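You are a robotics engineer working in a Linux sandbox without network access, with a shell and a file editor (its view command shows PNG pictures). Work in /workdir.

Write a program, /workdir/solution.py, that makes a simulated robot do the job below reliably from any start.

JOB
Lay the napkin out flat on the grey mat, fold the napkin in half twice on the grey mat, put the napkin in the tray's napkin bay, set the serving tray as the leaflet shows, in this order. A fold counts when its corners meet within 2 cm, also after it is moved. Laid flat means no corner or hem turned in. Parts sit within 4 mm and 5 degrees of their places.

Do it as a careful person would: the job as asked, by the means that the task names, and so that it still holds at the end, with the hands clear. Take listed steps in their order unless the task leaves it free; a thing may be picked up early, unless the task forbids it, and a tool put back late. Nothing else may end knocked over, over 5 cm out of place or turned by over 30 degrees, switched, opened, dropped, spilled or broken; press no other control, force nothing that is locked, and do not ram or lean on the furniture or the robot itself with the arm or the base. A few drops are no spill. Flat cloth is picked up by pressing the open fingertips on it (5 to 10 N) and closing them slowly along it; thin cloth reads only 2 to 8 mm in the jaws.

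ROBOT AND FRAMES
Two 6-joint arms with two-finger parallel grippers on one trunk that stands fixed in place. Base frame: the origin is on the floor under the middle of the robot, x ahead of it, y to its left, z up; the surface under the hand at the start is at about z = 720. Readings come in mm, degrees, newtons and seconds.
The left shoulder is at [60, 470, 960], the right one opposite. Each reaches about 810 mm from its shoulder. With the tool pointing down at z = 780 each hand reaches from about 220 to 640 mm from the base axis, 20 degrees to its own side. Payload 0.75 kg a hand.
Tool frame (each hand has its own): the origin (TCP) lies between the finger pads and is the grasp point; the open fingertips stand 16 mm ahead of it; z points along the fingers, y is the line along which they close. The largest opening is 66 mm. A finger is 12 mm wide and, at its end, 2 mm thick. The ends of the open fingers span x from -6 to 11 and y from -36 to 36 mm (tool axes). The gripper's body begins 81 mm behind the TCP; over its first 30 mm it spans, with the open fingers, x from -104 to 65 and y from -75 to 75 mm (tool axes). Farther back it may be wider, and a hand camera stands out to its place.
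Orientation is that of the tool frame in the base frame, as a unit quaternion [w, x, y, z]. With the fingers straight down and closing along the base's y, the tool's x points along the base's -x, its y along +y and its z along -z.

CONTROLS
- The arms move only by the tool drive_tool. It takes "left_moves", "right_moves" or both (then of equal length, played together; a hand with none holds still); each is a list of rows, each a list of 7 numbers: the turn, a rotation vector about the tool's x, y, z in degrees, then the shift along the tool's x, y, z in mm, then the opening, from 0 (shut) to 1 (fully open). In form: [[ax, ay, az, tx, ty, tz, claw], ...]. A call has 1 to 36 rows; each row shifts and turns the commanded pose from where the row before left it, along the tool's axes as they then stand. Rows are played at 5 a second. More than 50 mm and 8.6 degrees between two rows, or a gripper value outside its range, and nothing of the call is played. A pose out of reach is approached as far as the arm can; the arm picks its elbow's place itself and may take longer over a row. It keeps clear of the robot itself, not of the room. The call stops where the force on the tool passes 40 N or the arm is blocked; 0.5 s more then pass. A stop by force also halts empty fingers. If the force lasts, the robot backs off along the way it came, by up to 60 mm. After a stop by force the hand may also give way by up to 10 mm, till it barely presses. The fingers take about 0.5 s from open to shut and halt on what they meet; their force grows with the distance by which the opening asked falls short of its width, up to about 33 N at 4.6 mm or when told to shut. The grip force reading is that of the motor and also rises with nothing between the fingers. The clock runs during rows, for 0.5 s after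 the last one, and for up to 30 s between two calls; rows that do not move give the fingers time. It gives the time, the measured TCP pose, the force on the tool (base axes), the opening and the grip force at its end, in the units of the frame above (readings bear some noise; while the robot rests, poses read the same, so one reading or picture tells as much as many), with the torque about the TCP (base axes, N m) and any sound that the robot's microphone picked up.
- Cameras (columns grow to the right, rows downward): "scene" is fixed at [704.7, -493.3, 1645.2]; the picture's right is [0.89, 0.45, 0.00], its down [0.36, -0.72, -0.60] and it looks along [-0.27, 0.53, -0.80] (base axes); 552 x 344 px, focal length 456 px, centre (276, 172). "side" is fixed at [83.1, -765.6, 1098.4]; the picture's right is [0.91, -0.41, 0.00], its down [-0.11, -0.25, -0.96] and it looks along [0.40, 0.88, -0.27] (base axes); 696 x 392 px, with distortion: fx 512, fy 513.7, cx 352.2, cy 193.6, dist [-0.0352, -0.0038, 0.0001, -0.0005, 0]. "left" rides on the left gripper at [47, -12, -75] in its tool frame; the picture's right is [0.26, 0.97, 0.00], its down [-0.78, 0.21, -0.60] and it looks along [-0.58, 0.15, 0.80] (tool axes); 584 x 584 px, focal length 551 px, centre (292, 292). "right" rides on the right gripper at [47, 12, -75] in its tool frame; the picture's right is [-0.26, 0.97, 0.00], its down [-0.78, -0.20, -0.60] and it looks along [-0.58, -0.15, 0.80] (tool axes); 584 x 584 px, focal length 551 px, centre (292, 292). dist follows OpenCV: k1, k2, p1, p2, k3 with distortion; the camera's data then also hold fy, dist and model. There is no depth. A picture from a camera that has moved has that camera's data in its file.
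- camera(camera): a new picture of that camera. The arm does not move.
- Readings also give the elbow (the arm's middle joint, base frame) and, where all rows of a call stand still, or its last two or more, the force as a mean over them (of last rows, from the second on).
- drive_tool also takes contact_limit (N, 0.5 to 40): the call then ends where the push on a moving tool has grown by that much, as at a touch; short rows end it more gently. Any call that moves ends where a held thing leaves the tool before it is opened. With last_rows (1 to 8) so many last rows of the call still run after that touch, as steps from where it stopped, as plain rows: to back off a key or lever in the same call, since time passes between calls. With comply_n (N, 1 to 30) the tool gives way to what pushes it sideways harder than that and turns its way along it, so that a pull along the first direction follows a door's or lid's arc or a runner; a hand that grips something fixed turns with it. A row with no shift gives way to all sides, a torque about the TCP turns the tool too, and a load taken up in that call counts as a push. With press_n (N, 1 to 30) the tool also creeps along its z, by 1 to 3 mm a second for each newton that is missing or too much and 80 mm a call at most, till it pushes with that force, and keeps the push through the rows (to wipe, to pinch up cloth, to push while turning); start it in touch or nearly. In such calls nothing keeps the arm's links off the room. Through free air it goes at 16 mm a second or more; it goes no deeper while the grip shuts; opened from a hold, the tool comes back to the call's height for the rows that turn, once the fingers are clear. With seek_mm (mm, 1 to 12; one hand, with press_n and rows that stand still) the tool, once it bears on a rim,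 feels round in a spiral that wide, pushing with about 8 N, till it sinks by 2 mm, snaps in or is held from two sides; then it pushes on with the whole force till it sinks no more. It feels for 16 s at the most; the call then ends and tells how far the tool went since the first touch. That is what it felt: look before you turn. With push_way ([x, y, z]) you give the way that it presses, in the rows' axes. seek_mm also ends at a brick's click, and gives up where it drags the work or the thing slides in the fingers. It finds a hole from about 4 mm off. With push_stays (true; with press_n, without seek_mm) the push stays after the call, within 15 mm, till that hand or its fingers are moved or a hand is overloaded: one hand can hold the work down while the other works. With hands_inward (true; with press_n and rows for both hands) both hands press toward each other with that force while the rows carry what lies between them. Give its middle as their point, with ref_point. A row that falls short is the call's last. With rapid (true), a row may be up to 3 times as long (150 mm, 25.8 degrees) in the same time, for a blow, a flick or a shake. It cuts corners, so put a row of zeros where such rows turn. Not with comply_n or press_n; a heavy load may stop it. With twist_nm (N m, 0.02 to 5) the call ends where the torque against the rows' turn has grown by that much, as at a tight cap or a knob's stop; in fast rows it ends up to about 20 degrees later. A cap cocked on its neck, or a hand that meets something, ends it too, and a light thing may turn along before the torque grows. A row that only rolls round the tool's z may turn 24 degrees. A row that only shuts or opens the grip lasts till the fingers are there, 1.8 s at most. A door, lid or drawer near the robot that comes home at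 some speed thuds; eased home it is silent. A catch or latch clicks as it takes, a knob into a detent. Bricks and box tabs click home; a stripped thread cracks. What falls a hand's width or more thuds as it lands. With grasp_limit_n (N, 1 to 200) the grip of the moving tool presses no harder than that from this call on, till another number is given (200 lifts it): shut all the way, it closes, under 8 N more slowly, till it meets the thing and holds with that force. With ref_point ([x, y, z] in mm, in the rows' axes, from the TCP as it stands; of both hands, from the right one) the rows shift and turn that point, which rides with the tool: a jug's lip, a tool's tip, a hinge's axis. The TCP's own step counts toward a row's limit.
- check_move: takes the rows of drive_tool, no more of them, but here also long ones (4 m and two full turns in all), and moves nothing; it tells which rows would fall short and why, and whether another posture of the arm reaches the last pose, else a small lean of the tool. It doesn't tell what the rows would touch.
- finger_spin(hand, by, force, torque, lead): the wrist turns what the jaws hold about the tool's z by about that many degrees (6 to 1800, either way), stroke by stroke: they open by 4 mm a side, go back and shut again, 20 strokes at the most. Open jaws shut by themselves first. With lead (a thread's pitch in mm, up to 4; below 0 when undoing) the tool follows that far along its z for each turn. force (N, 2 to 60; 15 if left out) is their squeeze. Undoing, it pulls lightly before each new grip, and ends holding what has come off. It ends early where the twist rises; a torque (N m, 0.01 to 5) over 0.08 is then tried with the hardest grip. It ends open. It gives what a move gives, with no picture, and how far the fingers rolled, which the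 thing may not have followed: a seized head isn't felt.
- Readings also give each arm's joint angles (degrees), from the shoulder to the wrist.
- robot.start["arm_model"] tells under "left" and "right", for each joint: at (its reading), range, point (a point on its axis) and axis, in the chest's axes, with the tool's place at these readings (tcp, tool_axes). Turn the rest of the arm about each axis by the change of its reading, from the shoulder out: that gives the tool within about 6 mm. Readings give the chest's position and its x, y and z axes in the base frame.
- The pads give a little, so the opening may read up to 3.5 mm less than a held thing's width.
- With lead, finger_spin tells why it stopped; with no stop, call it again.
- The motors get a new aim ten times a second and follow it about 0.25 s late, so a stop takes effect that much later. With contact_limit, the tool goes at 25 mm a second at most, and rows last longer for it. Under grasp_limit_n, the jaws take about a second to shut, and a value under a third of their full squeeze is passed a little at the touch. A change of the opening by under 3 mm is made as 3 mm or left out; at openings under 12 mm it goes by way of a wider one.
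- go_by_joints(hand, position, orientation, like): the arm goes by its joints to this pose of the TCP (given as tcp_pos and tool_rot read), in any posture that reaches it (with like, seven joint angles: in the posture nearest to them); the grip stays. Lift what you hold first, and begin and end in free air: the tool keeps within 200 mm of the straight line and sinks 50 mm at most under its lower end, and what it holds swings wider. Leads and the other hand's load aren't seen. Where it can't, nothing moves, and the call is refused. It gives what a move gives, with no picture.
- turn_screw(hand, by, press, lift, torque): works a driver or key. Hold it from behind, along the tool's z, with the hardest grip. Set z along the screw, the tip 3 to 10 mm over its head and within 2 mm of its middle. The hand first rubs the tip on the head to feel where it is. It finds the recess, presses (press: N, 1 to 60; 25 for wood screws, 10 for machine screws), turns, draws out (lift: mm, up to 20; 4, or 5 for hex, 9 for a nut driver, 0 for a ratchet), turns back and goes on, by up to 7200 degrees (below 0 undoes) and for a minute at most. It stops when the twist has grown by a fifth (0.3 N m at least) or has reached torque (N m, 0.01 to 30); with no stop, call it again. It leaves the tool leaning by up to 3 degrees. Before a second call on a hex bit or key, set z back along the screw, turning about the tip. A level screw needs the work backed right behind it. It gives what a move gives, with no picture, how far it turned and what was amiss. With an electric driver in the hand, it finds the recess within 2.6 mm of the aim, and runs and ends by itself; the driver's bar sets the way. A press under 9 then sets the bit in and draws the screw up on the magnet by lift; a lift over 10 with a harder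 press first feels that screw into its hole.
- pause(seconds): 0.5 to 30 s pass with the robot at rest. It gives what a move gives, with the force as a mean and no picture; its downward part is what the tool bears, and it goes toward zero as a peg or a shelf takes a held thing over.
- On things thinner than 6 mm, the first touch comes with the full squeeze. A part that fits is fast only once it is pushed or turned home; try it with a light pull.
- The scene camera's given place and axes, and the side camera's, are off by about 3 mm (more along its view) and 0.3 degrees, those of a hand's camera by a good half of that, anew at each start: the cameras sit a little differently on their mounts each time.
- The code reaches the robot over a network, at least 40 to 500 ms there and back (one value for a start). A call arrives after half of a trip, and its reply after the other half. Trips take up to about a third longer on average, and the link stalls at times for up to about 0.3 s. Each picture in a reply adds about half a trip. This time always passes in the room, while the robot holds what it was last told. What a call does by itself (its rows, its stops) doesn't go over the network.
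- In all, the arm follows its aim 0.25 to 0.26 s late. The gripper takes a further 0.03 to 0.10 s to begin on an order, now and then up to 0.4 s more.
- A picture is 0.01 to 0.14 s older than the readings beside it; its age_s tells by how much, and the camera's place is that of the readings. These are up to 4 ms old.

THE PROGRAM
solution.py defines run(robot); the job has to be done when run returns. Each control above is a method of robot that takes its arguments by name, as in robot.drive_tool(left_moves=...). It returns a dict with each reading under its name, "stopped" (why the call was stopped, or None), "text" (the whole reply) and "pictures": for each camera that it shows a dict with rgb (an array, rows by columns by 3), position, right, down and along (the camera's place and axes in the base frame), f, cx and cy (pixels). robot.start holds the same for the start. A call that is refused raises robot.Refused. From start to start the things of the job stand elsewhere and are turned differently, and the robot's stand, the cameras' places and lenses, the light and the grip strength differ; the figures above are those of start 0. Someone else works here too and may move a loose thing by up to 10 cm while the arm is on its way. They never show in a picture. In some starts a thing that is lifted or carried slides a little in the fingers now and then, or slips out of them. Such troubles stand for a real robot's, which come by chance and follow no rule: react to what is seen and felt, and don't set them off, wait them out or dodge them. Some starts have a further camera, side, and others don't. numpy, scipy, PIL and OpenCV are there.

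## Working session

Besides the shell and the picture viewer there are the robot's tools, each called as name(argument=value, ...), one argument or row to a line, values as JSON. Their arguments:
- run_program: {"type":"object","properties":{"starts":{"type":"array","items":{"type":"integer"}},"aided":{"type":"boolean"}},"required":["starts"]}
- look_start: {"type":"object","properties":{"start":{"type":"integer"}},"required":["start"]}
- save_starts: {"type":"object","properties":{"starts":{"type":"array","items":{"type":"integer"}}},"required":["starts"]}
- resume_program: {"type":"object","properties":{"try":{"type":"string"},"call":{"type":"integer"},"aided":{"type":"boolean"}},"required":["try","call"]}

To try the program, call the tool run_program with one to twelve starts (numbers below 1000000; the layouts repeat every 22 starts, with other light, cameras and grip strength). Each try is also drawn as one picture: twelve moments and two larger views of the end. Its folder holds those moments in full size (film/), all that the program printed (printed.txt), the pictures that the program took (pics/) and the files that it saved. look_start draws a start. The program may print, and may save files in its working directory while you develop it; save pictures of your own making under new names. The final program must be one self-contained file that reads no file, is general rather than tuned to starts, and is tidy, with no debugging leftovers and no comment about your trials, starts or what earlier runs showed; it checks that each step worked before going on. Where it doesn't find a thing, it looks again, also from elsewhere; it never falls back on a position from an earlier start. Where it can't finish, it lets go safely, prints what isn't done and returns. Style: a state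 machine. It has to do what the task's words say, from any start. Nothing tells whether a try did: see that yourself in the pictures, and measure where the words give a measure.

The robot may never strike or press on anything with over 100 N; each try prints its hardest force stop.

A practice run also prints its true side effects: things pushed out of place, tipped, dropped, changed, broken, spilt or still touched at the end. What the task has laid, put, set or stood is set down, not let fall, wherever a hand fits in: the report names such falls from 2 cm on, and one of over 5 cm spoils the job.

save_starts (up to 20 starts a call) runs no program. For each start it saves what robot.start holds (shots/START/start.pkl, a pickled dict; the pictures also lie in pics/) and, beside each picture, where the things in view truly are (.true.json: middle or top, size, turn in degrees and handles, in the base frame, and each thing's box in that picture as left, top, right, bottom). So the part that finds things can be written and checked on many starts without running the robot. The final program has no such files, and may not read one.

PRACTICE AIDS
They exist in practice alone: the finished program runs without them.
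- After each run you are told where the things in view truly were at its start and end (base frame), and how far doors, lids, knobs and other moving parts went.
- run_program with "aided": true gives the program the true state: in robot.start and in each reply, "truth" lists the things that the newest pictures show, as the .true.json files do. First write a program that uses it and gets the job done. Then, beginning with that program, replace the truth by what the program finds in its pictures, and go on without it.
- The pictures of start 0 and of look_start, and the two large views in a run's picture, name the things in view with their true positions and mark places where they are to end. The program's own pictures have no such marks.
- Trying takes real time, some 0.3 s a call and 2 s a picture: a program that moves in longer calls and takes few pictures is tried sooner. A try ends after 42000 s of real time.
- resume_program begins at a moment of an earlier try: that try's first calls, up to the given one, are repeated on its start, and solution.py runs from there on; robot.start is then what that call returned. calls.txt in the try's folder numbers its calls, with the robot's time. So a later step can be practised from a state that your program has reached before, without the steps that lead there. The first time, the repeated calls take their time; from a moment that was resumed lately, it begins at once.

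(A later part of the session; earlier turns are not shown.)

```bash
cd /workdir; tail -c +20001 src/f_cloth.py | head -c 29000
```

```text
                 self.turn_out(corners[worst], out, cuts[worst])
            elif fetched is not None:
                pass
            elif cuts.max() < 13 and norm(long) - norm(short) > 10 and stretches < 2:
                # Ripples shorten one diagonal; they are drawn out from both of its ends.
                stretches, way = stretches + 1, unit(short) * 50
                self.pull(napkin, way)
                self.pull(napkin, -way, moved=way)
            elif open_wide and turned[worst] <= 0:
                self.flat, self.wanted = napkin, None
                return "mark_hem"
            elif tugs < 2 and not open_wide:
                tugs, worst = tugs + 1, np.argmax(cuts + np.maximum(lacks, np.roll(lacks, -1)).clip(0))
                self.pull(napkin, unit(napkin.frame.middle - corners[worst]) * 80)
            else:
                break
            fetched = None
        raise Trouble("the napkin does not lie flat")

    def pinch_middle(self, spot, R, opening, probes):
        """Pinch the napkin close by a spot on its middle line, which has a red stripe on one side and a light one on the other.

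        The stripes are read at each probe: a way toward the far hem, a distance along it and the length of cloth up to there.
        """
        body, left = self.body, self.left
        body.go(left, (spot - R[:, 2] * TIP + 50 * UP, R, JAW), speed=180)
        _D.tag = 'line!'  #D
        view, red = body.view(left), CHECK / 4 if self.red_hems["far"] else -CHECK / 4
        offs = [wrap(red_stripe(view, spot + way * run + UP, way) + length - red, CHECK) for way, run, length in probes]
        log('   line off', *np.round(offs, 1))  #D
        shift = 2.5 + (np.mean(offs) if np.ptp(offs) < 12 else 0)
        body.pinch(left, spot + unit(sum(way for way, _, _ in probes)) * shift, R, opening, within=1.5)
        nap('pinched'); pic(body, left, 'gathered')  #D

    def mark_hem(self):
        """Pinch a crease into the middle of the left hem, so that it bends just there when the right one is raised."""
        body, left, corners = self.body, self.left, self.flat.corners()[0]
        self.crease = unit(corners[2:].mean(0) - corners[:2].mean(0))
        yaw, spot = bearing(self.crease), corners[2:].mean(0) - self.crease * 18
        # Each hem halves a stripe, and the opposite hem one of the other colour.
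        for first, second, way in (("left", "right", yaw), ("far", "near", yaw - 90)):
            ends = [self.flat.extent(corners.mean(0) + heading(out) * 125, out)[1] for out in (way, way + 180)]
            self.red_hems[first] = abs(wrap(ends[0], CHECK)) < abs(wrap(ends[1], CHECK))
            self.red_hems[second] = not self.red_hems[first]
            log('   hems', first, wrap(np.array(ends), CHECK))  #D
        self.turned_round = self.red_hems["left"] != self.red_hems["far"] and not self.turned_round
        if self.turned_round:
            self.wanted = corners[3]
            log('!! turned round')  #D
            return "lift_napkin"
        if left.can_stand(spot, yaw):
            self.pinch_middle(spot, left.standing(spot, yaw), 36, [(heading(yaw - 90), 0, 0)])
            body.let_go(left)
        return "hand_over_hem"

    def hand_over_hem(self):
        """Pinch the middle of the right hem and give it, doubled, to the right hand."""
        body, left, right, crease = self.body, self.left, self.right, self.crease
        yaw, spot = bearing(crease), self.flat.corners()[0][:2].mean(0) + crease * 14
        self.pinch_middle(spot, left.standing(spot, yaw - 180, 15), 40, [(heading(yaw - 90), 0, 0)])
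        meeting = next(p for p in spot - np.outer(range(4, 500, 2), crease) if norm((p - right.shoulder)[:2]) < 766)
        raised, R = at(meeting, TABLE + 210), left.pose[1]
        grip, level, _ = right.pointing(raised - 22 * UP, yaw, 76)
        body.go_both([left.poised(at(spot, TABLE + 105), R), left.poised(at(spot, raised[2]), R), left.poised(raised, facing(yaw - 180, 35))],
                     [(grip - level[:, 2] * gap, level, JAW) for gap in (170, 140, 100)], speed=110)
        body.settle(left, raised - left.pose[1][:, 2] * TIP, tries=1)
        nap('offered')  #D
        self.close_on(right, left.tips - 20 * UP - level[:, 2] * 3, level, level[:, 2] * 85)
        body.grip(left, 40, 2)
        body.go(left, (left.place + crease * 40 + 60 * UP, None, JAW))
        return "pinch_hem"

    def pinch_hem(self):
        """Pinch the middle of the left hem too; a pleat in it is first drawn out by a corner."""
        left, right = self.left, self.right
        for pulls in range(4):
            napkin = self.look_down(right.tips + self.crease * 250, beyond=right.tips[1] + 220)
            hem = napkin.hem(bearing(self.crease))
            lack, middle = NAPKIN - len(hem), len(hem) // 2
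            log('   corners', hem[0], hem[-1], len(hem))  #D
            if lack > 150:
                break
            if -16 < lack < 32:
                ways = unit(hem[[middle - 50, middle + 10]] - hem[[middle - 10, middle + 50]])
                across = unit(ways.sum(0))
                spot = hem[middle] + np.cross(across, UP) * 17
                probes = [(way, side * 32, side * (35 + lack / 2)) for way, side in zip(ways, (1, -1))]
                self.pinch_middle(spot, left.standing(spot, bearing(across) + 90), 34, probes)
                return "fold_first"
            outs = unit(hem[[0, -1]] - hem[[-1, 0]])
            spots = np.array([hem[end * 34] + np.cross(unit(hem[end] - hem[end * 70]), UP) * 30 * end for end in (1, -1)])
            goals = spots + (outs + self.crease * 0.3) * (lack + 25)
            free = np.flatnonzero(self.pressable(spots) & self.pressable(goals))
            if pulls == 3 or lack < 0 or not len(free):
                break
            end = free[pulls % len(free)]
            self.body.slide(left, spots[end], goals[end])
        raise Trouble("the left hem does not lie open")

    def fold_first(self):
        """Lift the napkin by the line between the hands and draw it down taut, so that the halves lie on each other."""
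        body, left, right = self.body, self.left, self.right
        far, near = right.within_reach(min(595, self.tray.middle[0] + 212), 762), right.within_reach(336, 712)
        way, span, rise = unit(near - far), NAPKIN - 55, 10
        crease = np.cross(way, UP)
        R = turn(0, 0, wrap(bearing(crease) - bearing(left.pose[1][:, 1]) + 90, 180)) @ left.pose[1]

        def pair(share, height):
            grip = at(far + (near - far) * share, TABLE + height)
            lean = np.interp(height, (36, 58, 84), (48, 58, 72))
            ahead = span + TIP * np.sin(np.radians(lean))
            return left.poised(grip + crease * ahead + rise * UP, R), right.pointing(grip, bearing(crease), lean)

        level = right.tips + unit(at(left.tips - right.tips, 0)) * span + rise * UP
        body.go(left, left.poised(level, left.pose[1]), speed=130)
        body.go_both([left.poised(at(level, TABLE + 205 + rise), left.pose[1]), pair(0.0, 205)[0]],
                     [right.pointing(at(right.place, TABLE + 205), bearing(self.crease), 72), pair(0.0, 205)[1]], speed=130)
        body.wait(1.0)
        nap('hang'); log('   span', round(norm(left.tips - right.tips)), round(span), left.force, right.force, left.width, right.width)  #D
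        keys = (0.03, 172), (0.18, 156), (0.42, 136), (0.62, 102), (0.8, 62), (0.93, 40), (1.0, 36)
        body.go_both(*zip(*[pair(*key) for key in keys]), speed=100)
        nap('laid')  #D
        if not left.holds or not right.holds:
            raise Trouble("the napkin slipped from a hand")
        body.grip(right, 30, 2)
        body.go(right, *[(right.place - crease * back + up * UP, right.pose[1], None) for back, up in ((34, 4), (48, 75))], speed=130)
        body.go(right, self.rest(right), speed=230)
        nap('free')  #D
        body.go(left, left.poised(at(left.tips + way * 20, TABLE + 16), left.pose[1]), speed=80)
        body.let_go(left, way * 15)
        self.napkin_place, self.napkin_yaw = near + crease * NAPKIN / 2 - way * NAPKIN / 4, bearing(-way)
        return "settle_strip"

    def look_at_folded(self, size):
        """See the folded napkin, whose frame has its x axis pointing away from the last fold, and check its size."""
        napkin = self.look_down(self.napkin_place, 480, wide=size[1] > 300)
        frame = napkin.align(self.napkin_yaw)
        self.napkin_yaw = frame.yaw
        if np.abs(frame.size - size).max() > 40:
            raise Trouble("the fold is not straight")
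        return napkin

    def strip_room(self, frame):
        """How much room is to spare, at the tightest place, for folding the strip where it lies."""
        shoulder = at(self.left.shoulder, TABLE)
        return np.min([self.clearance(frame.outline) - 6, -self.tray.margin(frame.place(45, -NAPKIN / 2)) - 62,
                       568 - norm(frame.place(45, -NAPKIN / 2 - 150) - shoulder),
                       625 - norm(frame.place(45, NAPKIN / 2 + 120) - shoulder), frame.place(-NAPKIN / 4, 150)[..., 0] - 310], 0)

    def settle_strip(self):
        """Slide the folded strip wholly onto the mat, to where the hand can fold it."""
        for _ in range(5):
            self.strip = self.look_at_folded((NAPKIN / 2, NAPKIN))
            log('   room', round(self.strip_room(self.strip.frame)))  #D
            if self.strip_room(self.strip.frame) > 0:
                return "check_strip"
            self.shift(self.strip, (NAPKIN / 2, NAPKIN), lambda frame: -2 * np.minimum(self.strip_room(frame), 22))
        raise Trouble("the folded strip cannot be brought onto the mat")

    def look_at_layers(self, napkin, side, hems):
        left, frame = self.left, napkin.frame
        self.body.go(left, left.overlooking(frame.place(*(frame.size / 2 - 15) * [1, side]), 250, ANY_ROLL), speed=230)
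        _D.tag = 'close'  #D
        return Layers(self.body.view(left), napkin, side, [self.red_hems[hem] for hem in hems])

    def check_gap(self, gap, spare=0.0):
        """The corners must meet with a margin for what is not seen; the margin is given up as time runs on."""
        if gap > O(_D.state, np.interp(self.body.time, (PATIENCE / 2, PATIENCE), (17, 24)) + spare):
            raise Trouble(f"the corners of the fold lie {gap:.0f} mm apart")

    def check_strip(self):
        """Check that the corners meet at both ends of the strip."""
        frame, self.strip_ends = self.strip.frame, {}
        rel('strip', heading(frame.yaw + 90))  #D
        for hem, side in (("right", -1), ("left", 1)):
            layers = self.look_at_layers(self.strip, side, ("far", hem))
            width = self.strip.extent(frame.place(*(frame.size / 2 - 56) * [1, side]), frame.yaw)[0]
            if width + 0.5 * layers.bare[0] < 174 and self.visits["check_strip"] < 4:
                # The crease has flopped back onto the strip.
                log('   flopped', hem, round(width))  #D
                self.body.wipe(self.left, frame.place(frame.size[0] / 2 + 180 - 2 * width, side * 160, CLOTH), -heading(frame.yaw), 25)
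                return "settle_strip"
            across = layers.bare[0] if layers.bare[0] > 3 else -max(2 * width - NAPKIN, 2 * (178 - width), 0)
            self.strip_ends[hem] = layers.corner, np.array([layers.bare[1], across])
            log('   strip', hem, round(width), layers.bare, round(layers.fit, 2))  #D
            if side > 0: peek(self, frame)  #D
            self.check_gap(np.hypot(layers.bare[1], max(abs(across), 2 * width - NAPKIN)))
        return "take_end"

    def take_edge(self, spot, way, depth, slant, least):
        """Raise an arch in the edge that faces against that way, and close on all its layers; returns where it was taken."""
        body, left, side = self.body, self.left, np.cross(way, UP)
        R = left.standing(spot + way * 26, bearing(way))
        self.level = body.arch(left, spot + way * 26, R)
        body.go(left, (left.place + 55 * UP - way * 25 + side * 12, R, JAW))
        _D.tag = 'arch!'  #D
        mouth = arch_mouth(body.view(left), at(spot + side * 8, TABLE), way) + side * 2.5
        body.scoop(left, at(mouth, self.level + 1.5), way, depth, slant)
        body.check_grip(left, least, -way * 25)
        return mouth

    def take_end(self):
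        """Take the strip's right end near its corners."""
        corners, edge = self.strip.corners()[0], self.strip.hem(self.strip.frame.yaw + 180)
        way = unit(edge[20:170].mean(0) - edge[-170:-20].mean(0))
        rel('start', way)  #D
        end, goal = (corners[first] + unit(corners[last] - corners[first]) * 137 for first, last in ((0, 1), (3, 2)))
        mouth = self.take_edge(end, way, 10, 45, 1.55)
        self.fold = mouth, way, (goal - mouth) @ way, 4 + 0.4 * (end - mouth) @ np.cross(way, UP)
        return "fold_second"

    def fold_second(self):
        """Carry the strip's right end over onto its left one, turned so that the side that is not held trails."""
        body, left, (mouth, way, length, aside) = self.body, self.left, self.fold

        def stop(run, height, pitch, yaw=0.0):
            spot = mouth + (way + np.cross(way, UP) * aside / length) * run
            return left.poised(at(spot, TABLE + height), facing(bearing(way) - 90 + yaw, 0, pitch))

        body.go(left, stop(25, 40, 36), speed=100)
        pic(body, left, 'lifted'); log('   lifted w', left.width)  #D
        if left.width < 1.65 and self.visits["fold_second"] < 3:
            body.go(left, stop(14, 16, 45), speed=80)
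            body.let_go(left, -way * 25)
            raise Trouble("only one layer of the strip was taken")
        keys = (75, 75, 20, 0), (190, 165, 0, 25), (260, 141, -15, 25), (311, 87, -30, 12)
        body.go(left, *[stop(*key) for key in keys], speed=100)
        pic(body, left, 'nearly')  #D
        body.trace(left, [stop(*key)[:2] for key in np.linspace(keys[-1], (length - 16, 18, -34, 0), 6)[1:]])
        nap('laid2'); rel('laid', way); log('   tips', round((left.tips - mouth) @ way - length), round((left.tips - mouth) @ np.cross(way, UP)), round(left.tips[2]), round(length))  #D
        pic(body, left, 'landed')  #D
        body.let_go(left, way * 25)
        self.napkin_place, self.napkin_yaw = self.strip.frame.middle + way * NAPKIN / 4, bearing(way)
        self.flaps = 0
        return "check_square"

    def look_at_square(self, level):
        """See the twice folded napkin from four sides; returns its frame and its heights on a grid from its inmost corner."""
        left, views = self.left, []
        out = heading(left.azimuth(self.napkin_place))
        for back, aside in ((60, -60), (160, 0), (60, 60)):
            eyes = [self.napkin_place + 350 * UP - out * (back + more) + np.cross(UP, out) * aside for more in range(0, 300, 20)]
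            stops = filter(None, (left.sighting(eye, self.napkin_place, bearing(out)) for eye in eyes))
            self.body.go(left, next(stops, None) or left.overlooking(self.napkin_place, 400), speed=230)
            _D.tag = 'stereo'  #D
            views.append(self.body.view(left))
        self.body.go(left, left.overlooking(self.napkin_place, 450, ANY_ROLL), speed=230)
        _D.tag = 'stereo'  #D
        views.append(self.body.view(left))
        self.square = Lying(views + views[-1:] * 3, level + 5)      # the view from straight above outvotes the others
        frame = self.square.align(self.napkin_yaw)
        self.napkin_place, self.napkin_yaw = frame.middle, frame.yaw
        steps = np.arange(0, NAPKIN / 2, CELL)
        nap('square', False); rel('end', heading(frame.yaw)); log('   frame', frame.middle, frame.size, round(frame.yaw))  #D
        return frame, relief(views, frame.place(steps - frame.size[0] / 2, frame.size[1] / 2 - steps[:, None], level))

    def corner_gap(self, fresh=False):
        """How far apart the four corners lie: what shows beyond the top one, and what the fresh fold has hidden under it."""
        frame, layers = self.square.frame, self.look_at_layers(self.square, -1, ("right", "near"))
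        if fresh:
            (_, right), (corner, left) = self.strip_ends["right"], self.strip_ends["left"]
            beyond = (frame.own(layers.corner) - frame.own(corner)) * [1, -1]
            self.hidden = np.maximum(np.maximum(right, np.where(layers.bare > 5, 0, beyond) - np.minimum(left, 0)), 0)
            log('   beyond', beyond, 'right', right, 'left', left)  #D
        sizes = np.array([self.square.extent(frame.place(*(frame.size / 2 - 48) * [1, -1]), frame.yaw - way)[0] for way in (0, 90)])
        gap = norm(np.maximum(layers.bare + self.hidden, 2 * (sizes - 189))) + 200 * max(0.86 - layers.fit, 0)
        log('   GAP', round(gap), 'true', max(gaps()) if _D.truth else '', 'bare', layers.bare, 'hid', self.hidden, 'sizes', np.round(sizes), 'fit', round(layers.fit, 2))  #D
        return gap

    def check_square(self):
        """Check that the halves lie flat on each other; the corner that was not held may lie turned back on top."""
        frame, heights = self.look_at_square(TABLE)
        steps = np.arange(len(heights)) * CELL
        rise = (heights - np.minimum.accumulate(np.where(steps > 24, heights, np.inf), 1))[:, steps < 110]
        raised = (rise.max(1) > 7) & (steps < 168)
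        row = np.flatnonzero(~raised & (steps >= 90))[0] - 13
        if steps[row] > 64 and self.flaps < 3:
            crest = rise[row].argmax()
            edge = np.flatnonzero(rise[row, :crest] < rise[row, crest] / 2)[-1]
            self.flap = steps[edge], steps[row], heights[row, crest] - rise[row, crest]
            log('   flap', np.array(self.flap), heights[row, 10:55].astype(int).tolist())  #D
            return "open_flap"
        self.check_gap(self.corner_gap(fresh=not self.visits["stow"]), spare=5)
        return "stow"

    def open_flap(self):
        """Take the turned corner by its hem and lay it out."""
        body, left, frame, (u, v, base) = self.body, self.left, self.square.frame, self.flap
        self.flaps += 1

        def place(u, v, height):
            return frame.place(u - frame.size[0] / 2, frame.size[1] / 2 - v, TABLE + height)

        body.nip(left, place(u + 11, v - 3, base + 3), facing(frame.yaw - 72, 0, 6), 44)
        first, last = np.array([u + 11, v - 3, base + 3, 18, 6]), np.array([np.hypot(u, v) + 2, 28, 14, 88, -42])
        arc = np.array([10, 6, 0.45 * norm((last - first)[:2]), 0, 0])
        keys = [first + (last - first) * (1 - np.cos(angle)) / 2 + arc * np.sin(angle) for angle in np.linspace(0, np.pi, 13)[1:]]
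        for stretch in (keys[:-2], keys[-2:]):
            body.trace(left, [left.poised(place(*key[:3]), facing(frame.yaw - 90 + key[3], 0, key[4]))[:2] for key in stretch])
        pic(body, left, 'opened'); log('   arc', round(arc[2]), 'end', left.tips - place(*last[:3]))  #D
        nap('laid3')  #D
        body.let_go(left, heading(frame.yaw + 90) * 25)
        return "check_square"

    def stow(self):
        """Take the folded napkin by its fold and draw it over the tray's rim into the bay, as far as the hand reaches."""
        if self.visits["stow"] == 1:
            self.see_tray()
            self.park(self.right)
        body, left, frame, bay = self.body, self.left, self.square.frame, self.bay
        edge, way = frame.place(-frame.size[0] / 2, 0, self.level), heading(frame.yaw)
        body.scoop(left, edge - 0.5 * UP, way, 18, 55)
        body.check_grip(left, 2.15, -way * 25)
        nap('pinched3'); rel('pinched', way)  #D
        ys = np.arange(min(bay.own(edge)[1] - 60, 250), -91, -5)
        last = ys[norm((bay.place(0, ys) - left.shoulder)[:, :2]) < 672][-1]
        stops = [left.poised(at(edge - way * 10, TABLE + 55), facing(frame.yaw - 90, 0, 30))]
        stops += [left.poised(bay.place(0, y, TABLE + height), facing(bay.yaw, 0, 25))
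                  for y, height in ((ys[0], 62), (135, 68), ((135 + last) / 2, 58), (last, 24))]
        body.go(left, *stops, speed=90)
        nap('in')  #D
        body.let_go(left)
        self.napkin_place, self.napkin_yaw, self.nudges = bay.place(0, last + 85), bay.yaw + 90, 0
        return "check_bay"

    def check_bay(self):
        """Slide the napkin until it lies wholly in the bay."""
        body, bay = self.body, self.bay
        frame, _ = self.look_at_square(BAY_FLOOR)
        log('   bay margin', round(bay.margin(self.square.outline).min()), bay.own(frame.middle), round(frame.yaw - 90 - bay.yaw))  #D
        if bay.margin(self.square.outline).min() > 3 or self.nudges > 3:
            self.check_gap(self.corner_gap())
            self.stowed = True
            return "find_parts"
        way = bay.middle - frame.middle
        spot = frame.middle + unit(way) * 52 + (BAY_FLOOR + 2 - TABLE) * UP
        arm, self.nudges = self.nearest_arm(spot + way), self.nudges + 1
        body.go(body.other(arm), self.rest(body.other(arm)), speed=230)
        body.slide(arm, spot, spot + way)
        body.go(arm, self.rest(arm), speed=230)
        return "check_bay"
```

```bash
cd /workdir; tail -c 15000 src/a_core.py; cat src/h_job.py
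```

```text
 aims, **options):
        """Play rows through the aims, {arm: [(place, axes, opening), ...]} as the motors read them.

        Returns why they were cut short, or None.
        """
        count = len(next(iter(aims.values())))
        for first in range(0, count, self.ROWS):
            moves = {arm.name + "_moves": [arm.row(*pose) for pose in poses[first:first + self.ROWS]] for arm, poses in aims.items()}
            reply = self.take(self.robot.drive_tool(**moves, **options))
            stopped = reply["stopped"] or next((key for key in reply if "out of reach" in key), None)
            if stopped:
                for arm in aims:
                    arm.command, arm.slack = arm.read_pose, np.zeros(6)
                return stopped
        return None

    def follow(self, curves, speed=200.0, **options):
        """Move along curves, {arm: t -> (joint angles, opening)} with t from 0 to 1, at up to speed mm/s."""
        gaps = {}
        for arm, curve in curves.items():
            p, R = arm.chain(curve(0)[0] - arm.offsets)[:2]
            gaps[arm] = arm.command[0] - p, turn_vector(arm.command[1] @ R.T)

        def aims_at(arm, times):
            for t in times:
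                q, opening = curves[arm](t)
                p, R = arm.chain(q - arm.offsets)[:2]
                left = max(0.0, 1 - 4 * t)
                yield p + gaps[arm][0] * left, turn(gaps[arm][1] * left) @ R, opening

        fine = np.linspace(0, 1, 61)
        effort = np.zeros(len(fine) - 1)
        for arm, curve in curves.items():
            poses = list(aims_at(arm, fine))
            effort = np.maximum(effort, np.abs(np.diff([curve(t)[0] for t in fine], axis=0)).max(1) / 14)
            effort = np.maximum(effort, [max(norm(b[0] - a[0]) / min(speed / 5, self.ROW_MM),
                                             norm(turn_vector(a[1].T @ b[1])) / self.ROW_DEGREES)
                                         for a, b in zip(poses, poses[1:])])
        done = np.concatenate([[0], np.cumsum(effort + 1e-6)])
        ramp = 2 if done[-1] > 2 else 0
        for count in range(int(np.ceil(done[-1])) + ramp, 400):
            steps = np.minimum(np.minimum(np.arange(count) + 1, count - np.arange(count)), ramp + 1)
            times = np.interp(np.cumsum(steps) / steps.sum() * done[-1], done, fine)
            aims = {arm: list(aims_at(arm, times)) for arm in curves}
            if all(norm(b[0] - a[0]) < 49.5 and norm(turn_vector(a[1].T @ b[1])) < 8.5
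                   for arm, poses in aims.items() for a, b in zip([arm.command] + poses, poses)):
                return self.drive(aims, **options)
        raise Trouble("no smooth way was found for the arm")

    def route(self, arm, *stops):
        """A curve from here through stops (place, axes, opening); None keeps a value."""
        joints, openings = [arm.joints + arm.offsets], [arm.opening]
        for p, R, opening in stops:
            if R is None:
                R = arm.nearest_attitude(p, *arm.stance(*arm.chain(joints[-1])[:2]))
            joints += list(arm.line(joints[-1], p, R)[1:])
            openings.append(openings[-1] if opening is None else opening)
        table = np.column_stack([joints, np.interp(np.linspace(0, 1, len(joints)), np.linspace(0, 1, len(openings)), openings)])

        def curve(t):
            row = np.array([np.interp(t, np.linspace(0, 1, len(table)), column) for column in table.T])
            return row[:6], row[6]
        return curve

    def move(self, stops, **options):
        """Take arms through their stops, {arm: [stop, ...]}; a way that falls short is taken up again."""
        for _ in range(3):
            stopped = self.follow({arm: self.route(arm, *way) for arm, way in stops.items()}, **options)
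            if not stopped:
                return
            for arm in stops:
                if f"({arm.name} hand): the held thing left" in stopped:
                    self.grip(arm, max(arm.width, 24))
            if "out of reach" not in stopped:
                raise Trouble(stopped)
            stops = {arm: way[-1:] for arm, way in stops.items()}
        raise Trouble("an arm did not get where it was sent")

    def go(self, arm, *stops, **options):
        self.move({arm: stops}, **options)

    def go_both(self, left_stops, right_stops, **options):
        self.move({self.left: left_stops, self.right: right_stops}, **options)

    def grip(self, arm, opening, rows=1, **options):
        return self.drive({arm: [(*arm.command, w) for w in np.linspace(arm.opening, opening, rows + 1)[1:]]},
                          **options)

    def play_joints(self, arm, aims):
        """Send the motors through (joint angles, opening), in as many rows as that takes."""
        poses = [(*arm.command, arm.opening)]
        for q, opening in aims:
            (last_p, last_R, last_opening), (p, R) = poses[-1], arm.chain(q - arm.offsets)[:2]
            twist = turn_vector(R @ last_R.T)
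            for share in np.linspace(0, 1, 2 + int(max(norm(p - last_p) / self.ROW_MM, norm(twist) / self.ROW_DEGREES)))[1:]:
                poses.append((last_p + (p - last_p) * share, turn(twist * share) @ last_R, last_opening + (opening - last_opening) * share))
        return self.drive({arm: poses[1:]})

    def feel_friction(self, arm):
        """Come to the present posture from either side, to learn how far friction holds the shoulder and the elbow back."""
        q, lags = arm.posture(*arm.command) + arm.offsets, []
        for way in (1, -1):
            self.play_joints(arm, [(q - way * step, arm.opening) for step in (2, 4, 4, 3, 2, 1.2, 0.5, 0)])
            arm.gauge()
            lags.append(arm.lag)
        log('   friction', arm.name, np.round((lags[0] - lags[1]) / 2 / arm.play(q), 2).tolist(), np.round((lags[0] + lags[1]) / 2, 2).tolist())  #D
        arm.friction[1:3] *= np.clip((lags[0] - lags[1]) / 2 / arm.play(q), 0.3, 2)[1:3]

    def trace(self, arm, poses, newtons=0.0):
        """Take a free hand exactly through poses (place, axes): each joint is sent ahead by its play, the way it turns."""
        arm.gauge()
        last, pulled, aims = arm.solve(*arm.pose, arm.joints), arm.slack, []
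        play = arm.play(last)
        sag = arm.lag - play * pulled
        for p, R in poses:
            q = arm.posture(p, R)
            moved = np.abs(q - last) > 0.12
            pulled, last = np.where(moved, np.sign(q - last), pulled), np.where(moved, q, last)
            arm.lag = sag + play * pulled
            aims.append((q + arm.yielding(q, newtons) + arm.lag, arm.opening))
        return self.play_joints(arm, aims)

    def settle(self, arm, p, R=None, within=1.5, tries=3):
        """Work off what the soft joints lag behind a pose."""
        for _ in range(tries):
            here, axes = arm.pose
            twist = np.zeros(3) if R is None else turn_vector(R @ axes.T)
            if norm(p - here) < within and norm(twist) < within / 2:
                break
            step = (p - here) * min(1.0, 20 / max(norm(p - here), 1e-6))
            if self.drive({arm: [(arm.command[0] + step, turn(np.clip(twist, -3, 3)) @ arm.command[1], arm.opening)]}):
                break

    def bear(self, arm, poses, newtons):
        """Press the fingertips down through poses (place of the tips, axes, opening)."""
        postures = [(arm.posture(tips - R[:, 2] * TIP, R), opening) for tips, R, opening in poses]
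        return self.play_joints(arm, [(q + arm.yielding(q, newtons) + arm.lag, opening) for q, opening in postures])

    def touch(self, arm, spot, R, opening, within=2.0):
        """Set the fingertips down on a spot; returns the spot at the height at which they met it."""
        over, miss = spot - R[:, 2] * TIP, np.zeros(3)
        self.go(arm, (over + 50 * UP, R, opening), (over + 20 * UP, R, opening), speed=160)
        for tries_left in (2, 1, 0):
            for height in (14, 7):
                self.settle(arm, over + height * UP - miss, R, within=1.0, tries=1)
            if arm.tips[2] > spot[2] + 11:
                self.settle(arm, over + 7 * UP - miss, R, within=1.0, tries=1)
            arm.gauge()
            self.bear(arm, [(spot - miss + UP * z, R, opening) for z in (3, 0, 0)], 2)
            for _ in range(4):
                height = arm.tips[2]
                self.bear(arm, [(at(spot - miss, height), R, opening)], 4)
                if height - arm.tips[2] < 1.2:
                    break
            off = at(arm.tips - spot, 0)
            if not tries_left or abs(off @ R[:, 1]) < within and norm(off) < 2.5 * within:
                return at(spot - miss, arm.tips[2])
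            miss = miss + 0.6 * off
            self.go(arm, (over + 30 * UP, R, opening))

    def hover(self, arm, p, R, opening=None):
        """Bring the free hand exactly to a pose from above, so that its joints are ready to go on downward."""
        self.go(arm, (p + 26 * UP, R, opening), speed=110)
        for rises in ((18, 12), (5, 0)):
            ceiling = max(arm.place[2] - 2, p[2] - 3)
            self.trace(arm, [(at(p, min(p[2] + rise, ceiling)), R) for rise in rises])
            log('      hover', round(ceiling + 2 - p[2]), arm.place - p)  #D

    def lower(self, arm, poses):
        """Lower what the hand holds exactly along poses (place, axes), pressing lightly on what it meets."""
        first, R = poses[0]
        self.hover(arm, first + 9 * UP, R)
        log('      over', arm.place - first - 9 * UP)  #D
        self.trace(arm, [(first + rise * UP, R) for rise in (5, 2.5)] + poses, 1.5)
        log('      down', arm.place - poses[-1][0], arm.force)  #D

    def push(self, arm, pushes, enough=np.inf):
        """Push straight down with growing force, or until the hand has sunk far enough, and ease off."""
        tips, R, most = arm.tips, arm.pose[1], max(arm.strength(*arm.pose), 8)
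        for newtons in pushes:
            self.bear(arm, [(at(tips, arm.tips[2] - 1), R, arm.opening)] * 2, min(newtons, most))
            log('      push', min(newtons, most), arm.tips - tips, arm.force)  #D
            if newtons >= most or norm(arm.force) > 28 or newtons > 12 and tips[2] - arm.tips[2] > enough:
                break
        self.bear(arm, [(at(tips, arm.tips[2]), R, arm.opening)], 0)

    def pinch(self, arm, spot, R, opening, newtons=5.0, within=2.0):
        """Gather flat cloth between the fingertips."""
        spot = self.touch(arm, spot, R, opening, within)
        widths = [opening, *np.linspace(opening, 0, 2 + int(opening / 5))]
        for _ in range(3):
            if not self.bear(arm, [(spot, R, width) for width in widths], newtons):
                break
            widths = np.linspace(arm.width, 0, 2 + int(arm.width / 5))
        log('   pinch', spot, 'tips', arm.tips - spot, 'w', arm.width, 'F', arm.force)  #D
        self.check_grip(arm)

    def check_grip(self, arm, least=0.3, back=(0, 0, 0)):
        if arm.width < least:
            self.let_go(arm, back)
            raise Trouble("the fingers did not get hold of the cloth")

    def nip(self, arm, spot, R, opening):
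        """Close the fingertips on a spot without pressing down, so that they take only what stands higher."""
        p = spot - R[:, 2] * TIP
        self.go(arm, (p + 75 * UP, R, opening), speed=180)
        self.hover(arm, p + 16 * UP, R)
        self.trace(arm, [(p + rise * UP, R) for rise in (10, 5, 2, 0)])
        pic(self, arm, 'nip'); log('   toe', arm.place - p)  #D
        self.grip(arm, 0, 5)
        log('   nip w', arm.width)  #D
        self.check_grip(arm)

    def arch(self, arm, spot, R):
        """Push cloth up into an arch between the fingertips and leave it standing; returns the height of its foot."""
        spot = self.touch(arm, spot, R, JAW, within=3)
        self.bear(arm, [(spot, R, width) for width in [JAW, *np.arange(JAW, 29, -3)]], 12)
        self.bear(arm, [(spot + UP * rise, R, arm.opening) for rise in (6, 12, 12)], 0)
        return spot[2]

    def scoop(self, arm, edge, way, depth, slant):
        """Slip the lower of the slanted fingers that way under a raised edge, and close on it."""
        R, gape = facing(bearing(way) - 90, 0, slant), 54
        p = edge + R[:, 1] * gape / 2 - R[:, 2] * TIP
        self.go(arm, (p - way * 10 + 70 * UP, R, gape), speed=180)
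        self.hover(arm, p - way * 10 + 14 * UP, R)
        self.trace(arm, [(p - way * 8 + rise * UP, R) for rise in (8, 3, 1)])
        self.trace(arm, [(p + way * run, R) for run in np.linspace(-6, depth, 5)])
        for _ in range(3):
            if (arm.place - p) @ way > depth - 6:
                break
            log('   stalled', arm.place - p)  #D
            self.trace(arm, [(at(p + way * depth, min(arm.place[2] + 0.5, p[2] + 2)), R)])
        pic(self, arm, 'scoop'); log('   toe', arm.place - p)  #D
        self.grip(arm, 0, 4)
        log('   scoop w', arm.width)  #D

    def wipe(self, arm, flap, way, before):
        """Pin cloth with one fingertip some way before a flap, and sweep the other through the flap, close over the cloth."""
        R = arm.standing(flap + way * 10, arm.standing_yaw(flap + way * 10, bearing(way) + 90))
        way = R[:, 1] * np.sign(R[:, 1] @ way)
        tilt = turn(np.cross(way, UP) * 5)
        R, line = tilt @ R, tilt @ way
        spot = self.touch(arm, flap - way * before + line * 7, R, 14, within=4) - line * 7
        log('   wipe', spot, round(bearing(way)), 'lean', round(np.degrees(np.arccos(-R[2, 2]))))  #D
        self.bear(arm, [(spot + line * width / 2, R, width) for width in np.linspace(14, JAW, 8)], 3)
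        self.go(arm, (arm.place + 70 * UP, None, None))

    def slide(self, arm, spot, goal, turned=0.0):
        """Press the open fingertips on cloth and take it along to the goal, turning with it."""
        yaw = arm.azimuth((spot + goal) / 2)
        first, last = arm.standing(spot, yaw - turned / 2), arm.standing(goal, yaw + turned / 2)
        way, spot = at(goal - spot, 0), self.touch(arm, spot, first, 40, within=6)
        self.bear(arm, [(spot + way * t, turn(turn_vector(last @ first.T) * t) @ first, 40)
                        for t in ease(np.linspace(0, 1, 4 + int(norm(way) / 18)))], 6)
        self.go(arm, (arm.place + 60 * UP, None, None))

    def smooth_out(self, arm, way):
        """Set pinched cloth down that way on, and stroke it flat with the opening fingers."""
        tips, R = arm.tips, arm.pose[1]
        spot, arm.lag = at(tips + way, TABLE), np.zeros(6)
        self.go(arm, (spot - way * 0.4 + 12 * UP - R[:, 2] * TIP, R, None), speed=80)
        self.bear(arm, [(spot, R, 0)], 1)
        self.bear(arm, [(spot, R, opening) for opening in (0, 14, 28, 42)], 3)
        self.go(arm, (arm.place + 90 * UP, None, None))

    def let_go(self, arm, back=(0, 0, 0)):
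        """Open a little, so that the fingers take no cloth along, and rise."""
        self.grip(arm, 24, 2)
        self.go(arm, (arm.place + back + 20 * UP, None, None), (arm.place + back + 90 * UP, None, JAW), speed=140)


# ------------------------------------------------------------------ the job

# For each pair of survey pictures and each hand: place, lean and yaw.
SURVEY = [(((300, 330, 1080), -10, -30), ((230, -280, 1050), -5, 10)),
          (((250, 170, 1060), 0, 10), ((330, -330, 1020), -15, 60)),
          (((430, 330, 980), -15, -95), ((260, -170, 940), 5, -20)),
          (((330, 110, 940), 15, -40), ((470, -330, 960), 0, 110)),
          (((300, 420, 1150), -15, -5), ((300, -40, 1030), 5, 20)),
          (((480, 380, 1200), -25, 100), ((380, -60, 930), 25, 70)),
          (((400, 30, 960), 20, 0), ((300, -400, 1000), 0, 30)),
          (((480, 120, 1000), 10, -130), ((380, -330, 900), 15, 40))]

# Where the job goes on after a trouble in each state.
FALLBACK = dict(survey="survey", find_napkin="find_napkin", lift_napkin="find_napkin", hang_up="find_napkin",
                pass_tip="take_hem", take_hem="take_hem", lay_double="take_hem", take_neighbour="take_hem", lay_flat="take_hem",
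                spread="lift_napkin", mark_hem="spread", hand_over_hem="spread", pinch_hem="spread", fold_first="spread",
                settle_strip="lift_napkin", check_strip="lift_napkin", take_end="settle_strip", fold_second="settle_strip",
                check_square="lift_napkin", open_flap="check_square", stow="check_square", check_bay="lift_napkin",
                find_parts="find_parts", choose_way="find_parts", aim_at_seat="find_parts", take_part="find_parts",
                carry_part="put_back", seat_part="put_back", stand_part="put_back", put_back="find_parts",
                check_part="find_parts", press_cap="find_parts", check_tray="find_parts")
# How often these states are tried, and what comes then.
TRIES = dict(hang_up=(8, "lift_napkin"), take_hem=(12, "lift_napkin"), spread=(3, "lift_napkin"), settle_strip=(7, "lift_napkin"),
             check_square=(7, "lift_napkin"), survey=(4, "finish"), find_napkin=(4, "finish"), find_parts=(10, "finish"))
MOST_TROUBLES = 90


class Job(NapkinSteps, TraySteps):
    """The state machine."""

    def __init__(self, body):
        self.body, self.left, self.right = body, body.left, body.right
        self.tray = self.mat = self.napkin_place = None
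        self.napkin_yaw, self.red_hems, self.turned_round = 0.0, {}, False
        self.troubles, self.fallback, self.visits = 0, "survey", Counter()
        self.missed, self.wanted = np.zeros(3), None
        self.stowed, self.parts = False, all_parts()

    @property
    def bay(self):
        return Frame(self.tray.place(-40, 0), self.tray.yaw, (232, 250))

    def survey(self):
        """Look at the table from many sides, calibrate the arms by it and find the tray and the mat."""
        body, views = self.body, []
        for left, right in SURVEY:
            body.go_both([self.left.aim(*left, JAW)], [self.right.aim(*right, JAW)], speed=240)
            views += [body.view(arm) for arm in body.arms]
        miss, rays = calibrate(body.arms, views)
        if miss > 0.6 or min(rays) < 100:
            raise Trouble("the hands' pictures do not fit together")
        self.tray = find_tray(views)
        self.mat = find_mat(views, self.tray)
        self.napkin_place = Lying(views, TABLE + 25).frame.middle
        body.move({arm: [arm.aim((490, 190 * arm.side, 960), 20)] for arm in body.arms})
        for arm in body.arms:
            body.feel_friction(arm)
        return "lift_napkin"

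    def free_hands(self, keeper=None):
        """Set down what the hands hold, but for the keeper, and raise them."""
        body = self.body
        for arm in body.arms:
            if arm is keeper:
                continue
            if arm.holds and not keeper:
                out = at(arm.place - arm.shoulder, 0)
                spot = arm.shoulder + unit(out) * min(norm(out), 710)
                if arm.place[2] > TABLE + 250:
                    spot = arm.within_reach(420, 700 if arm is self.right else 400)
                body.go(arm, (at(spot, min(arm.place[2], TABLE + 60)), None, None), speed=130)
            body.grip(arm, JAW, 2)
            body.go(arm, arm.aim(at(arm.place + [0, 60 * arm.side, 0], max(arm.place[2], TABLE + 200)), 40))

    def recover(self):
        """Make ready for the state that follows a trouble."""
        holder = next((arm for arm in self.body.arms if arm.holds), None)
        if self.fallback == "put_back" and self.part.is_in(self.move[0]):
            return self.fallback
        if self.fallback in ("find_parts", "put_back"):
            for arm in self.body.arms:
                if arm.opening == 0:
                    self.body.grip(arm, min(arm.width + 14, JAW), 2)
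            return "find_parts"
        if self.fallback == "take_hem" and holder:
            self.free_hands(holder)
            if holder.place[2] < TABLE + 500:
                nearer = holder.place + unit(at(holder.shoulder - holder.place, 0)) * 90
                self.body.go(holder, holder.aim(at(nearer, TABLE + 540), 80))
            return self.fallback
        self.free_hands()
        return "lift_napkin" if self.fallback == "take_hem" else self.fallback

    def finish(self):
        """Take the hands clear and tell what is not done."""
        for arm in self.body.arms:
            with suppress(Trouble, self.body.robot.Refused):
                if arm.holds:
                    self.free_hands()
                self.park(arm)
        if not self.stowed:
            print("Not done: the napkin does not lie folded in its bay.")
        for part in self.parts:
            if not part.seated:
                print(f"Not done: the {part.name} is not in its place.")

    def run(self, state="survey"):
        while state != "finish" and self.troubles < MOST_TROUBLES:
            _D.state = state; _D.tag = ''; save_state(self, state); log(f'== {state} t={_D.now} real={time.time() - _D.t0:.0f}')  #D
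            if state == O('until', None) and _D.calls > _D.begun: return  #D
            self.visits[state] += 1
            most, then = TRIES.get(state, (np.inf, None))
            if self.visits[state] > most:
                log('!!', state, 'too often')  #D
                self.troubles, self.fallback, state = self.troubles + 1, then, "recover"
            try:
                state = getattr(self, state)()
            except (Trouble, self.body.robot.Refused, ValueError, IndexError) as trouble:
                # The last two come of a picture in which too little of what is sought shows.
                if not isinstance(trouble, Trouble): log(traceback.format_exc())  #D
                print(f"{self.body.time:.0f} s, {state}: {trouble}")
                log('!!', state, trouble)  #D
                self.troubles, self.fallback, state = self.troubles + 1, FALLBACK.get(state, self.fallback), "recover"
        self.finish()
```

```bash
cd /workdir; cat src/z_dev.py; cat dev/main.py; cat tools/q.py; cat mk.sh
```

```text
# ==== development only ====
import pickle, time, os, io, json, traceback
np.set_printoptions(suppress=True, precision=1, linewidth=220)
class _D: n = 0; truth = {}; t0 = time.time(); now = 0; last = None; tag = ''; calls = 0; variant = 0; opt = {}; state = ''
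class _Spy:
    def __init__(s, robot):
        s._r = robot; s.start = robot.start; s.Refused = robot.Refused; _D.last = robot.start; _D.t0 = time.time()
        for t in robot.start.get('truth') or []: _D.truth[t['name']] = t
    def __getattr__(s, name):
        f = getattr(s._r, name)
        def call(**kw):
            if time.time() - _D.t0 > O('real', 2400): raise SystemError('out of real time')
            _D.calls += 1; r = f(**kw)
            for t in r.get('truth') or []: _D.truth[t['name']] = t
            if 'time' in r: _D.now = r['time']; _D.last = r
            open('text.txt','a').write(f'--- {_D.calls} {name} {[(k,len(v) if isinstance(v,list) else v) for k,v in kw.items()]}\n'+r.get('text','')+'\n')
            for k in r:
                if 'out of reach' in k: log('   SHORT', k[:10], r[k])
            if r.get('stopped'): log('   STOP', name, r['stopped'][:110])
            if name == 'camera':
                p = dict(r['pictures'][kw['camera']])
                p.update(cam=kw['camera'], tag=_D.tag, state=_D.state, truth=r.get('truth'), calls=_D.calls, cal={a.name: (a.offsets, a.mount) for a in _D.body.arms},
                         read={k: v for k, v in _D.last.items() if k not in ('pictures', 'text', 'truth', 'arm_model')})
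                pickle.dump(p, open(f'p{_D.n:03d}.pkl', 'wb')); _D.n += 1
            return r
        return call
def log(*a):
    with open('log.txt', 'a') as f: print(f'[{_D.calls}]', *a, file=f)
def dev_body(robot):
    if 'arm_model' not in robot.start: robot.start['arm_model'] = pickle.load(open('/workdir/shots/0/start.pkl', 'rb'))['arm_model']
    _D.body = Body(_Spy(robot)); return _D.body
def show(arm, tag=''):
    p = arm.place; lean, yaw, side = arm.stance(*arm.pose); yaw += arm.azimuth(p)
    log(tag, arm.name, p, f'lean {lean:.1f} side {side:.1f} yaw {yaw:.1f} w {arm.width}', 'F', arm.force)
def pic(b, cam, tag=''):
    _D.tag = tag; v = b.view(cam); _D.tag = ''; return v
def corners(): return np.array(_D.truth['napkin']['own_corners'], float)
def gaps():
    c = corners(); return [int(norm(c[i] - c[j])) for i, j in ((0, 1), (1, 2), (2, 3), (3, 0), (0, 2), (1, 3))]
def nap(tag='', look=True):
    if not _D.truth: return
    if look and O('side', 0): pic(_D.body, 'side', tag + '_s')
    if look: pic(_D.body, 'scene', tag)
    t = _D.truth.get('napkin')
    if t: log(tag, 'NAP', corners().astype(int).tolist(), 'open', t['lies_open'], 'top', t['top_z'], 'gaps', gaps())
def rel(tag, way):
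    if not _D.truth: return
    c = corners(); c = (c - c.mean(0)) @ np.array([np.cross(way, UP), way, UP]).T
    log('   rel', tag, '(crease,way,up)', np.round(c).astype(int).tolist())
def off(part, foot):
    t = _D.truth.get(part.name)
    return '' if t is None or foot is None else foot - np.array(t['centre']) + part.height / 2 * UP
def seat_error(part):
    t, tray = _D.truth.get(part.name), _D.truth.get('serving tray')
    if t is None: return ''
    if part.is_cap: base = np.array(_D.truth[part.seat.name]['centre']) + part.seat.height / 2 * UP
    else: base = Frame(tray['centre'], tray['yaw'] + 90, (1, 1)).place(WELLS_X, part.seat, TRAY_TOP)
    return 'TRUE', np.array(t['centre']) - part.height / 2 * UP - base, 'tilt', t['tilt'], tray['centre'][:2]
def start_no(): return int(os.getcwd().split('start')[-1].split('_')[0])
class _P(pickle.Pickler):
    def persistent_id(s, o):
        if isinstance(o, Arm): return ('arm', o.name)
        if isinstance(o, Body): return ('body',)
        if globals().get(type(o).__name__) is type(o) and type(o).__module__ == Arm.__module__: return ('obj', type(o).__name__, o.__dict__)
class _U(pickle.Unpickler):
    def persistent_load(s, k):
        if k[0] == 'arm': return getattr(_D.body, k[1])
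        if k[0] == 'body': return _D.body
        o = object.__new__(globals()[k[1]]); o.__dict__.update(k[2]); return o
def save_state(job, name):
    arms = [(a.offsets, a.mount, a.command, a.opening, a.lag, a.slack, a.friction) for a in _D.body.arms]
    _P(open(f's{_D.calls:04d}_{name}.pkl', 'wb')).dump((name, _D.calls, arms, {k: v for k, v in job.__dict__.items()}, _D.truth))
def fix_shapes(job):
    new = all_parts()
    for a, b in zip(new, job.parts): a.foot, a.seated, a.setter, a.pressed = b.foot, b.seated, getattr(b, 'setter', None), getattr(b, 'pressed', b.seated or a.pressed)
    if getattr(job, 'part', None): job.part = next(p for p in new if p.name == job.part.name)
    job.parts = new
def load_state(job, path):
    name, _D.calls, arms, d, truth = _U(open(path, 'rb')).load(); job.__dict__.update(d); fix_shapes(job); _D.truth = {**truth, **_D.truth}
    for a, v in zip(_D.body.arms, arms): a.offsets, a.mount, a.command, a.opening, a.lag, a.slack, a.friction = (*v, *[np.zeros(6), np.ones(6)][len(v) - 5:])
    return name
def order():
    """options of this run; resumed runs take theirs in turn from the queue"""
    plan = json.load(open('/workdir/plan.json')); opt = dict(plan.get('all', {}))
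    if _D.first['time'] > 1:
        for n, o in enumerate(plan['queue']):
            if o['start'] != start_no(): continue
            try: os.mkdir(f'/workdir/var/{n}'); opt.update(o); break
            except FileExistsError: pass
        else: raise SystemError('no order')
    return opt
def O(key, default): return _D.opt.get(key, default)
def V(key, *values): return _D.opt.get(key, values[(start_no() // 22 + _D.variant) % len(values)])
def hangs(job, tag='hang'):
    if not _D.truth: return
    nap(tag); c = corners(); a = unit(at(job.left.tips - job.right.tips, 0))
    log('      along/across/down', np.round((c - job.left.tips) @ np.array([a, np.cross(a, UP), -UP]).T).astype(int).tolist())
def peek(job, frame):
    c = frame.place(12 - frame.size[0] / 2, frame.size[1] / 2 - 10); left = job.left
    try:
        for a, e in ((150, 35), (165, 35), (150, 45), (165, 45), (180, 45), (165, 55), (180, 60)):
            stop = left.sighting(c + 170 * (heading(frame.yaw + a) * np.cos(np.radians(e)) + UP * np.sin(np.radians(e))), c)
            if stop and stop[0][2] > TABLE + 35:
                job.body.go(left, (stop[0] + 60 * UP, stop[1], JAW), stop, speed=230); pic(job.body, left, 'low!'); job.body.go(left, (stop[0] + 90 * UP, None, JAW)); log('   peek', a, e); break
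    except Trouble as t: log('   peek', t)
def order():
    """options of this run; resumed runs take theirs in turn from the queue"""
    plan = json.load(open('/workdir/plan.json')); opt = dict(plan.get('all', {}))
    if _D.first['time'] > 1:
        for n, o in enumerate(plan['queue']):
            if o['start'] != start_no(): continue
            try: os.mkdir(f'/workdir/var/{n}'); opt.update(o); break
            except FileExistsError: pass
        else: raise SystemError('no order')
    return opt
def O(key, default): return _D.opt.get(key, default)
def run(robot):
    _D.first = dict(robot.start); _D.opt = order(); job = Job(dev_body(robot)); state = 'survey'
    if 'state' in _D.opt: state = load_state(job, _D.opt['state']); state = O('begin', state); job.troubles = 0
    _D.begun = _D.calls; log('options', _D.opt)
    try: job.run(state)
    except Exception: log(traceback.format_exc()); print(traceback.format_exc()[-40:])
    log(f'== end t={_D.now} real={time.time() - _D.t0:.0f}')
"""q.py BEGIN "[(run,start,state,k,{opts}),...]" {all} : write plan.json and list the resume calls"""
import sys,glob,json,os,shutil
Q=[]
for r,s,st,k,*o in eval(sys.argv[2]):
    f=sorted(glob.glob(f'/workdir/runs/{r:03d}_start{s}/s[0-9]*_{st}.pkl'))[k]; Q.append(dict(start=s,state=f,**({'begin':sys.argv[1]} if sys.argv[1]!='-' else {}),**(o[0] if o else {})))
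    print(f'{r:03d}_start{s}',int(os.path.basename(f)[1:5]))
json.dump(dict(all=eval(sys.argv[3]) if len(sys.argv)>3 else {'troubles':0},queue=Q),open('/workdir/plan.json','w')); shutil.rmtree('/workdir/var'); os.mkdir('/workdir/var')
cd /workdir; F=""; for n in "$@"; do F="$F dev/$n.py"; done; cat src/[a-y]_*.py src/z_dev.py $F > solution.py; python3 -m py_compile solution.py
```

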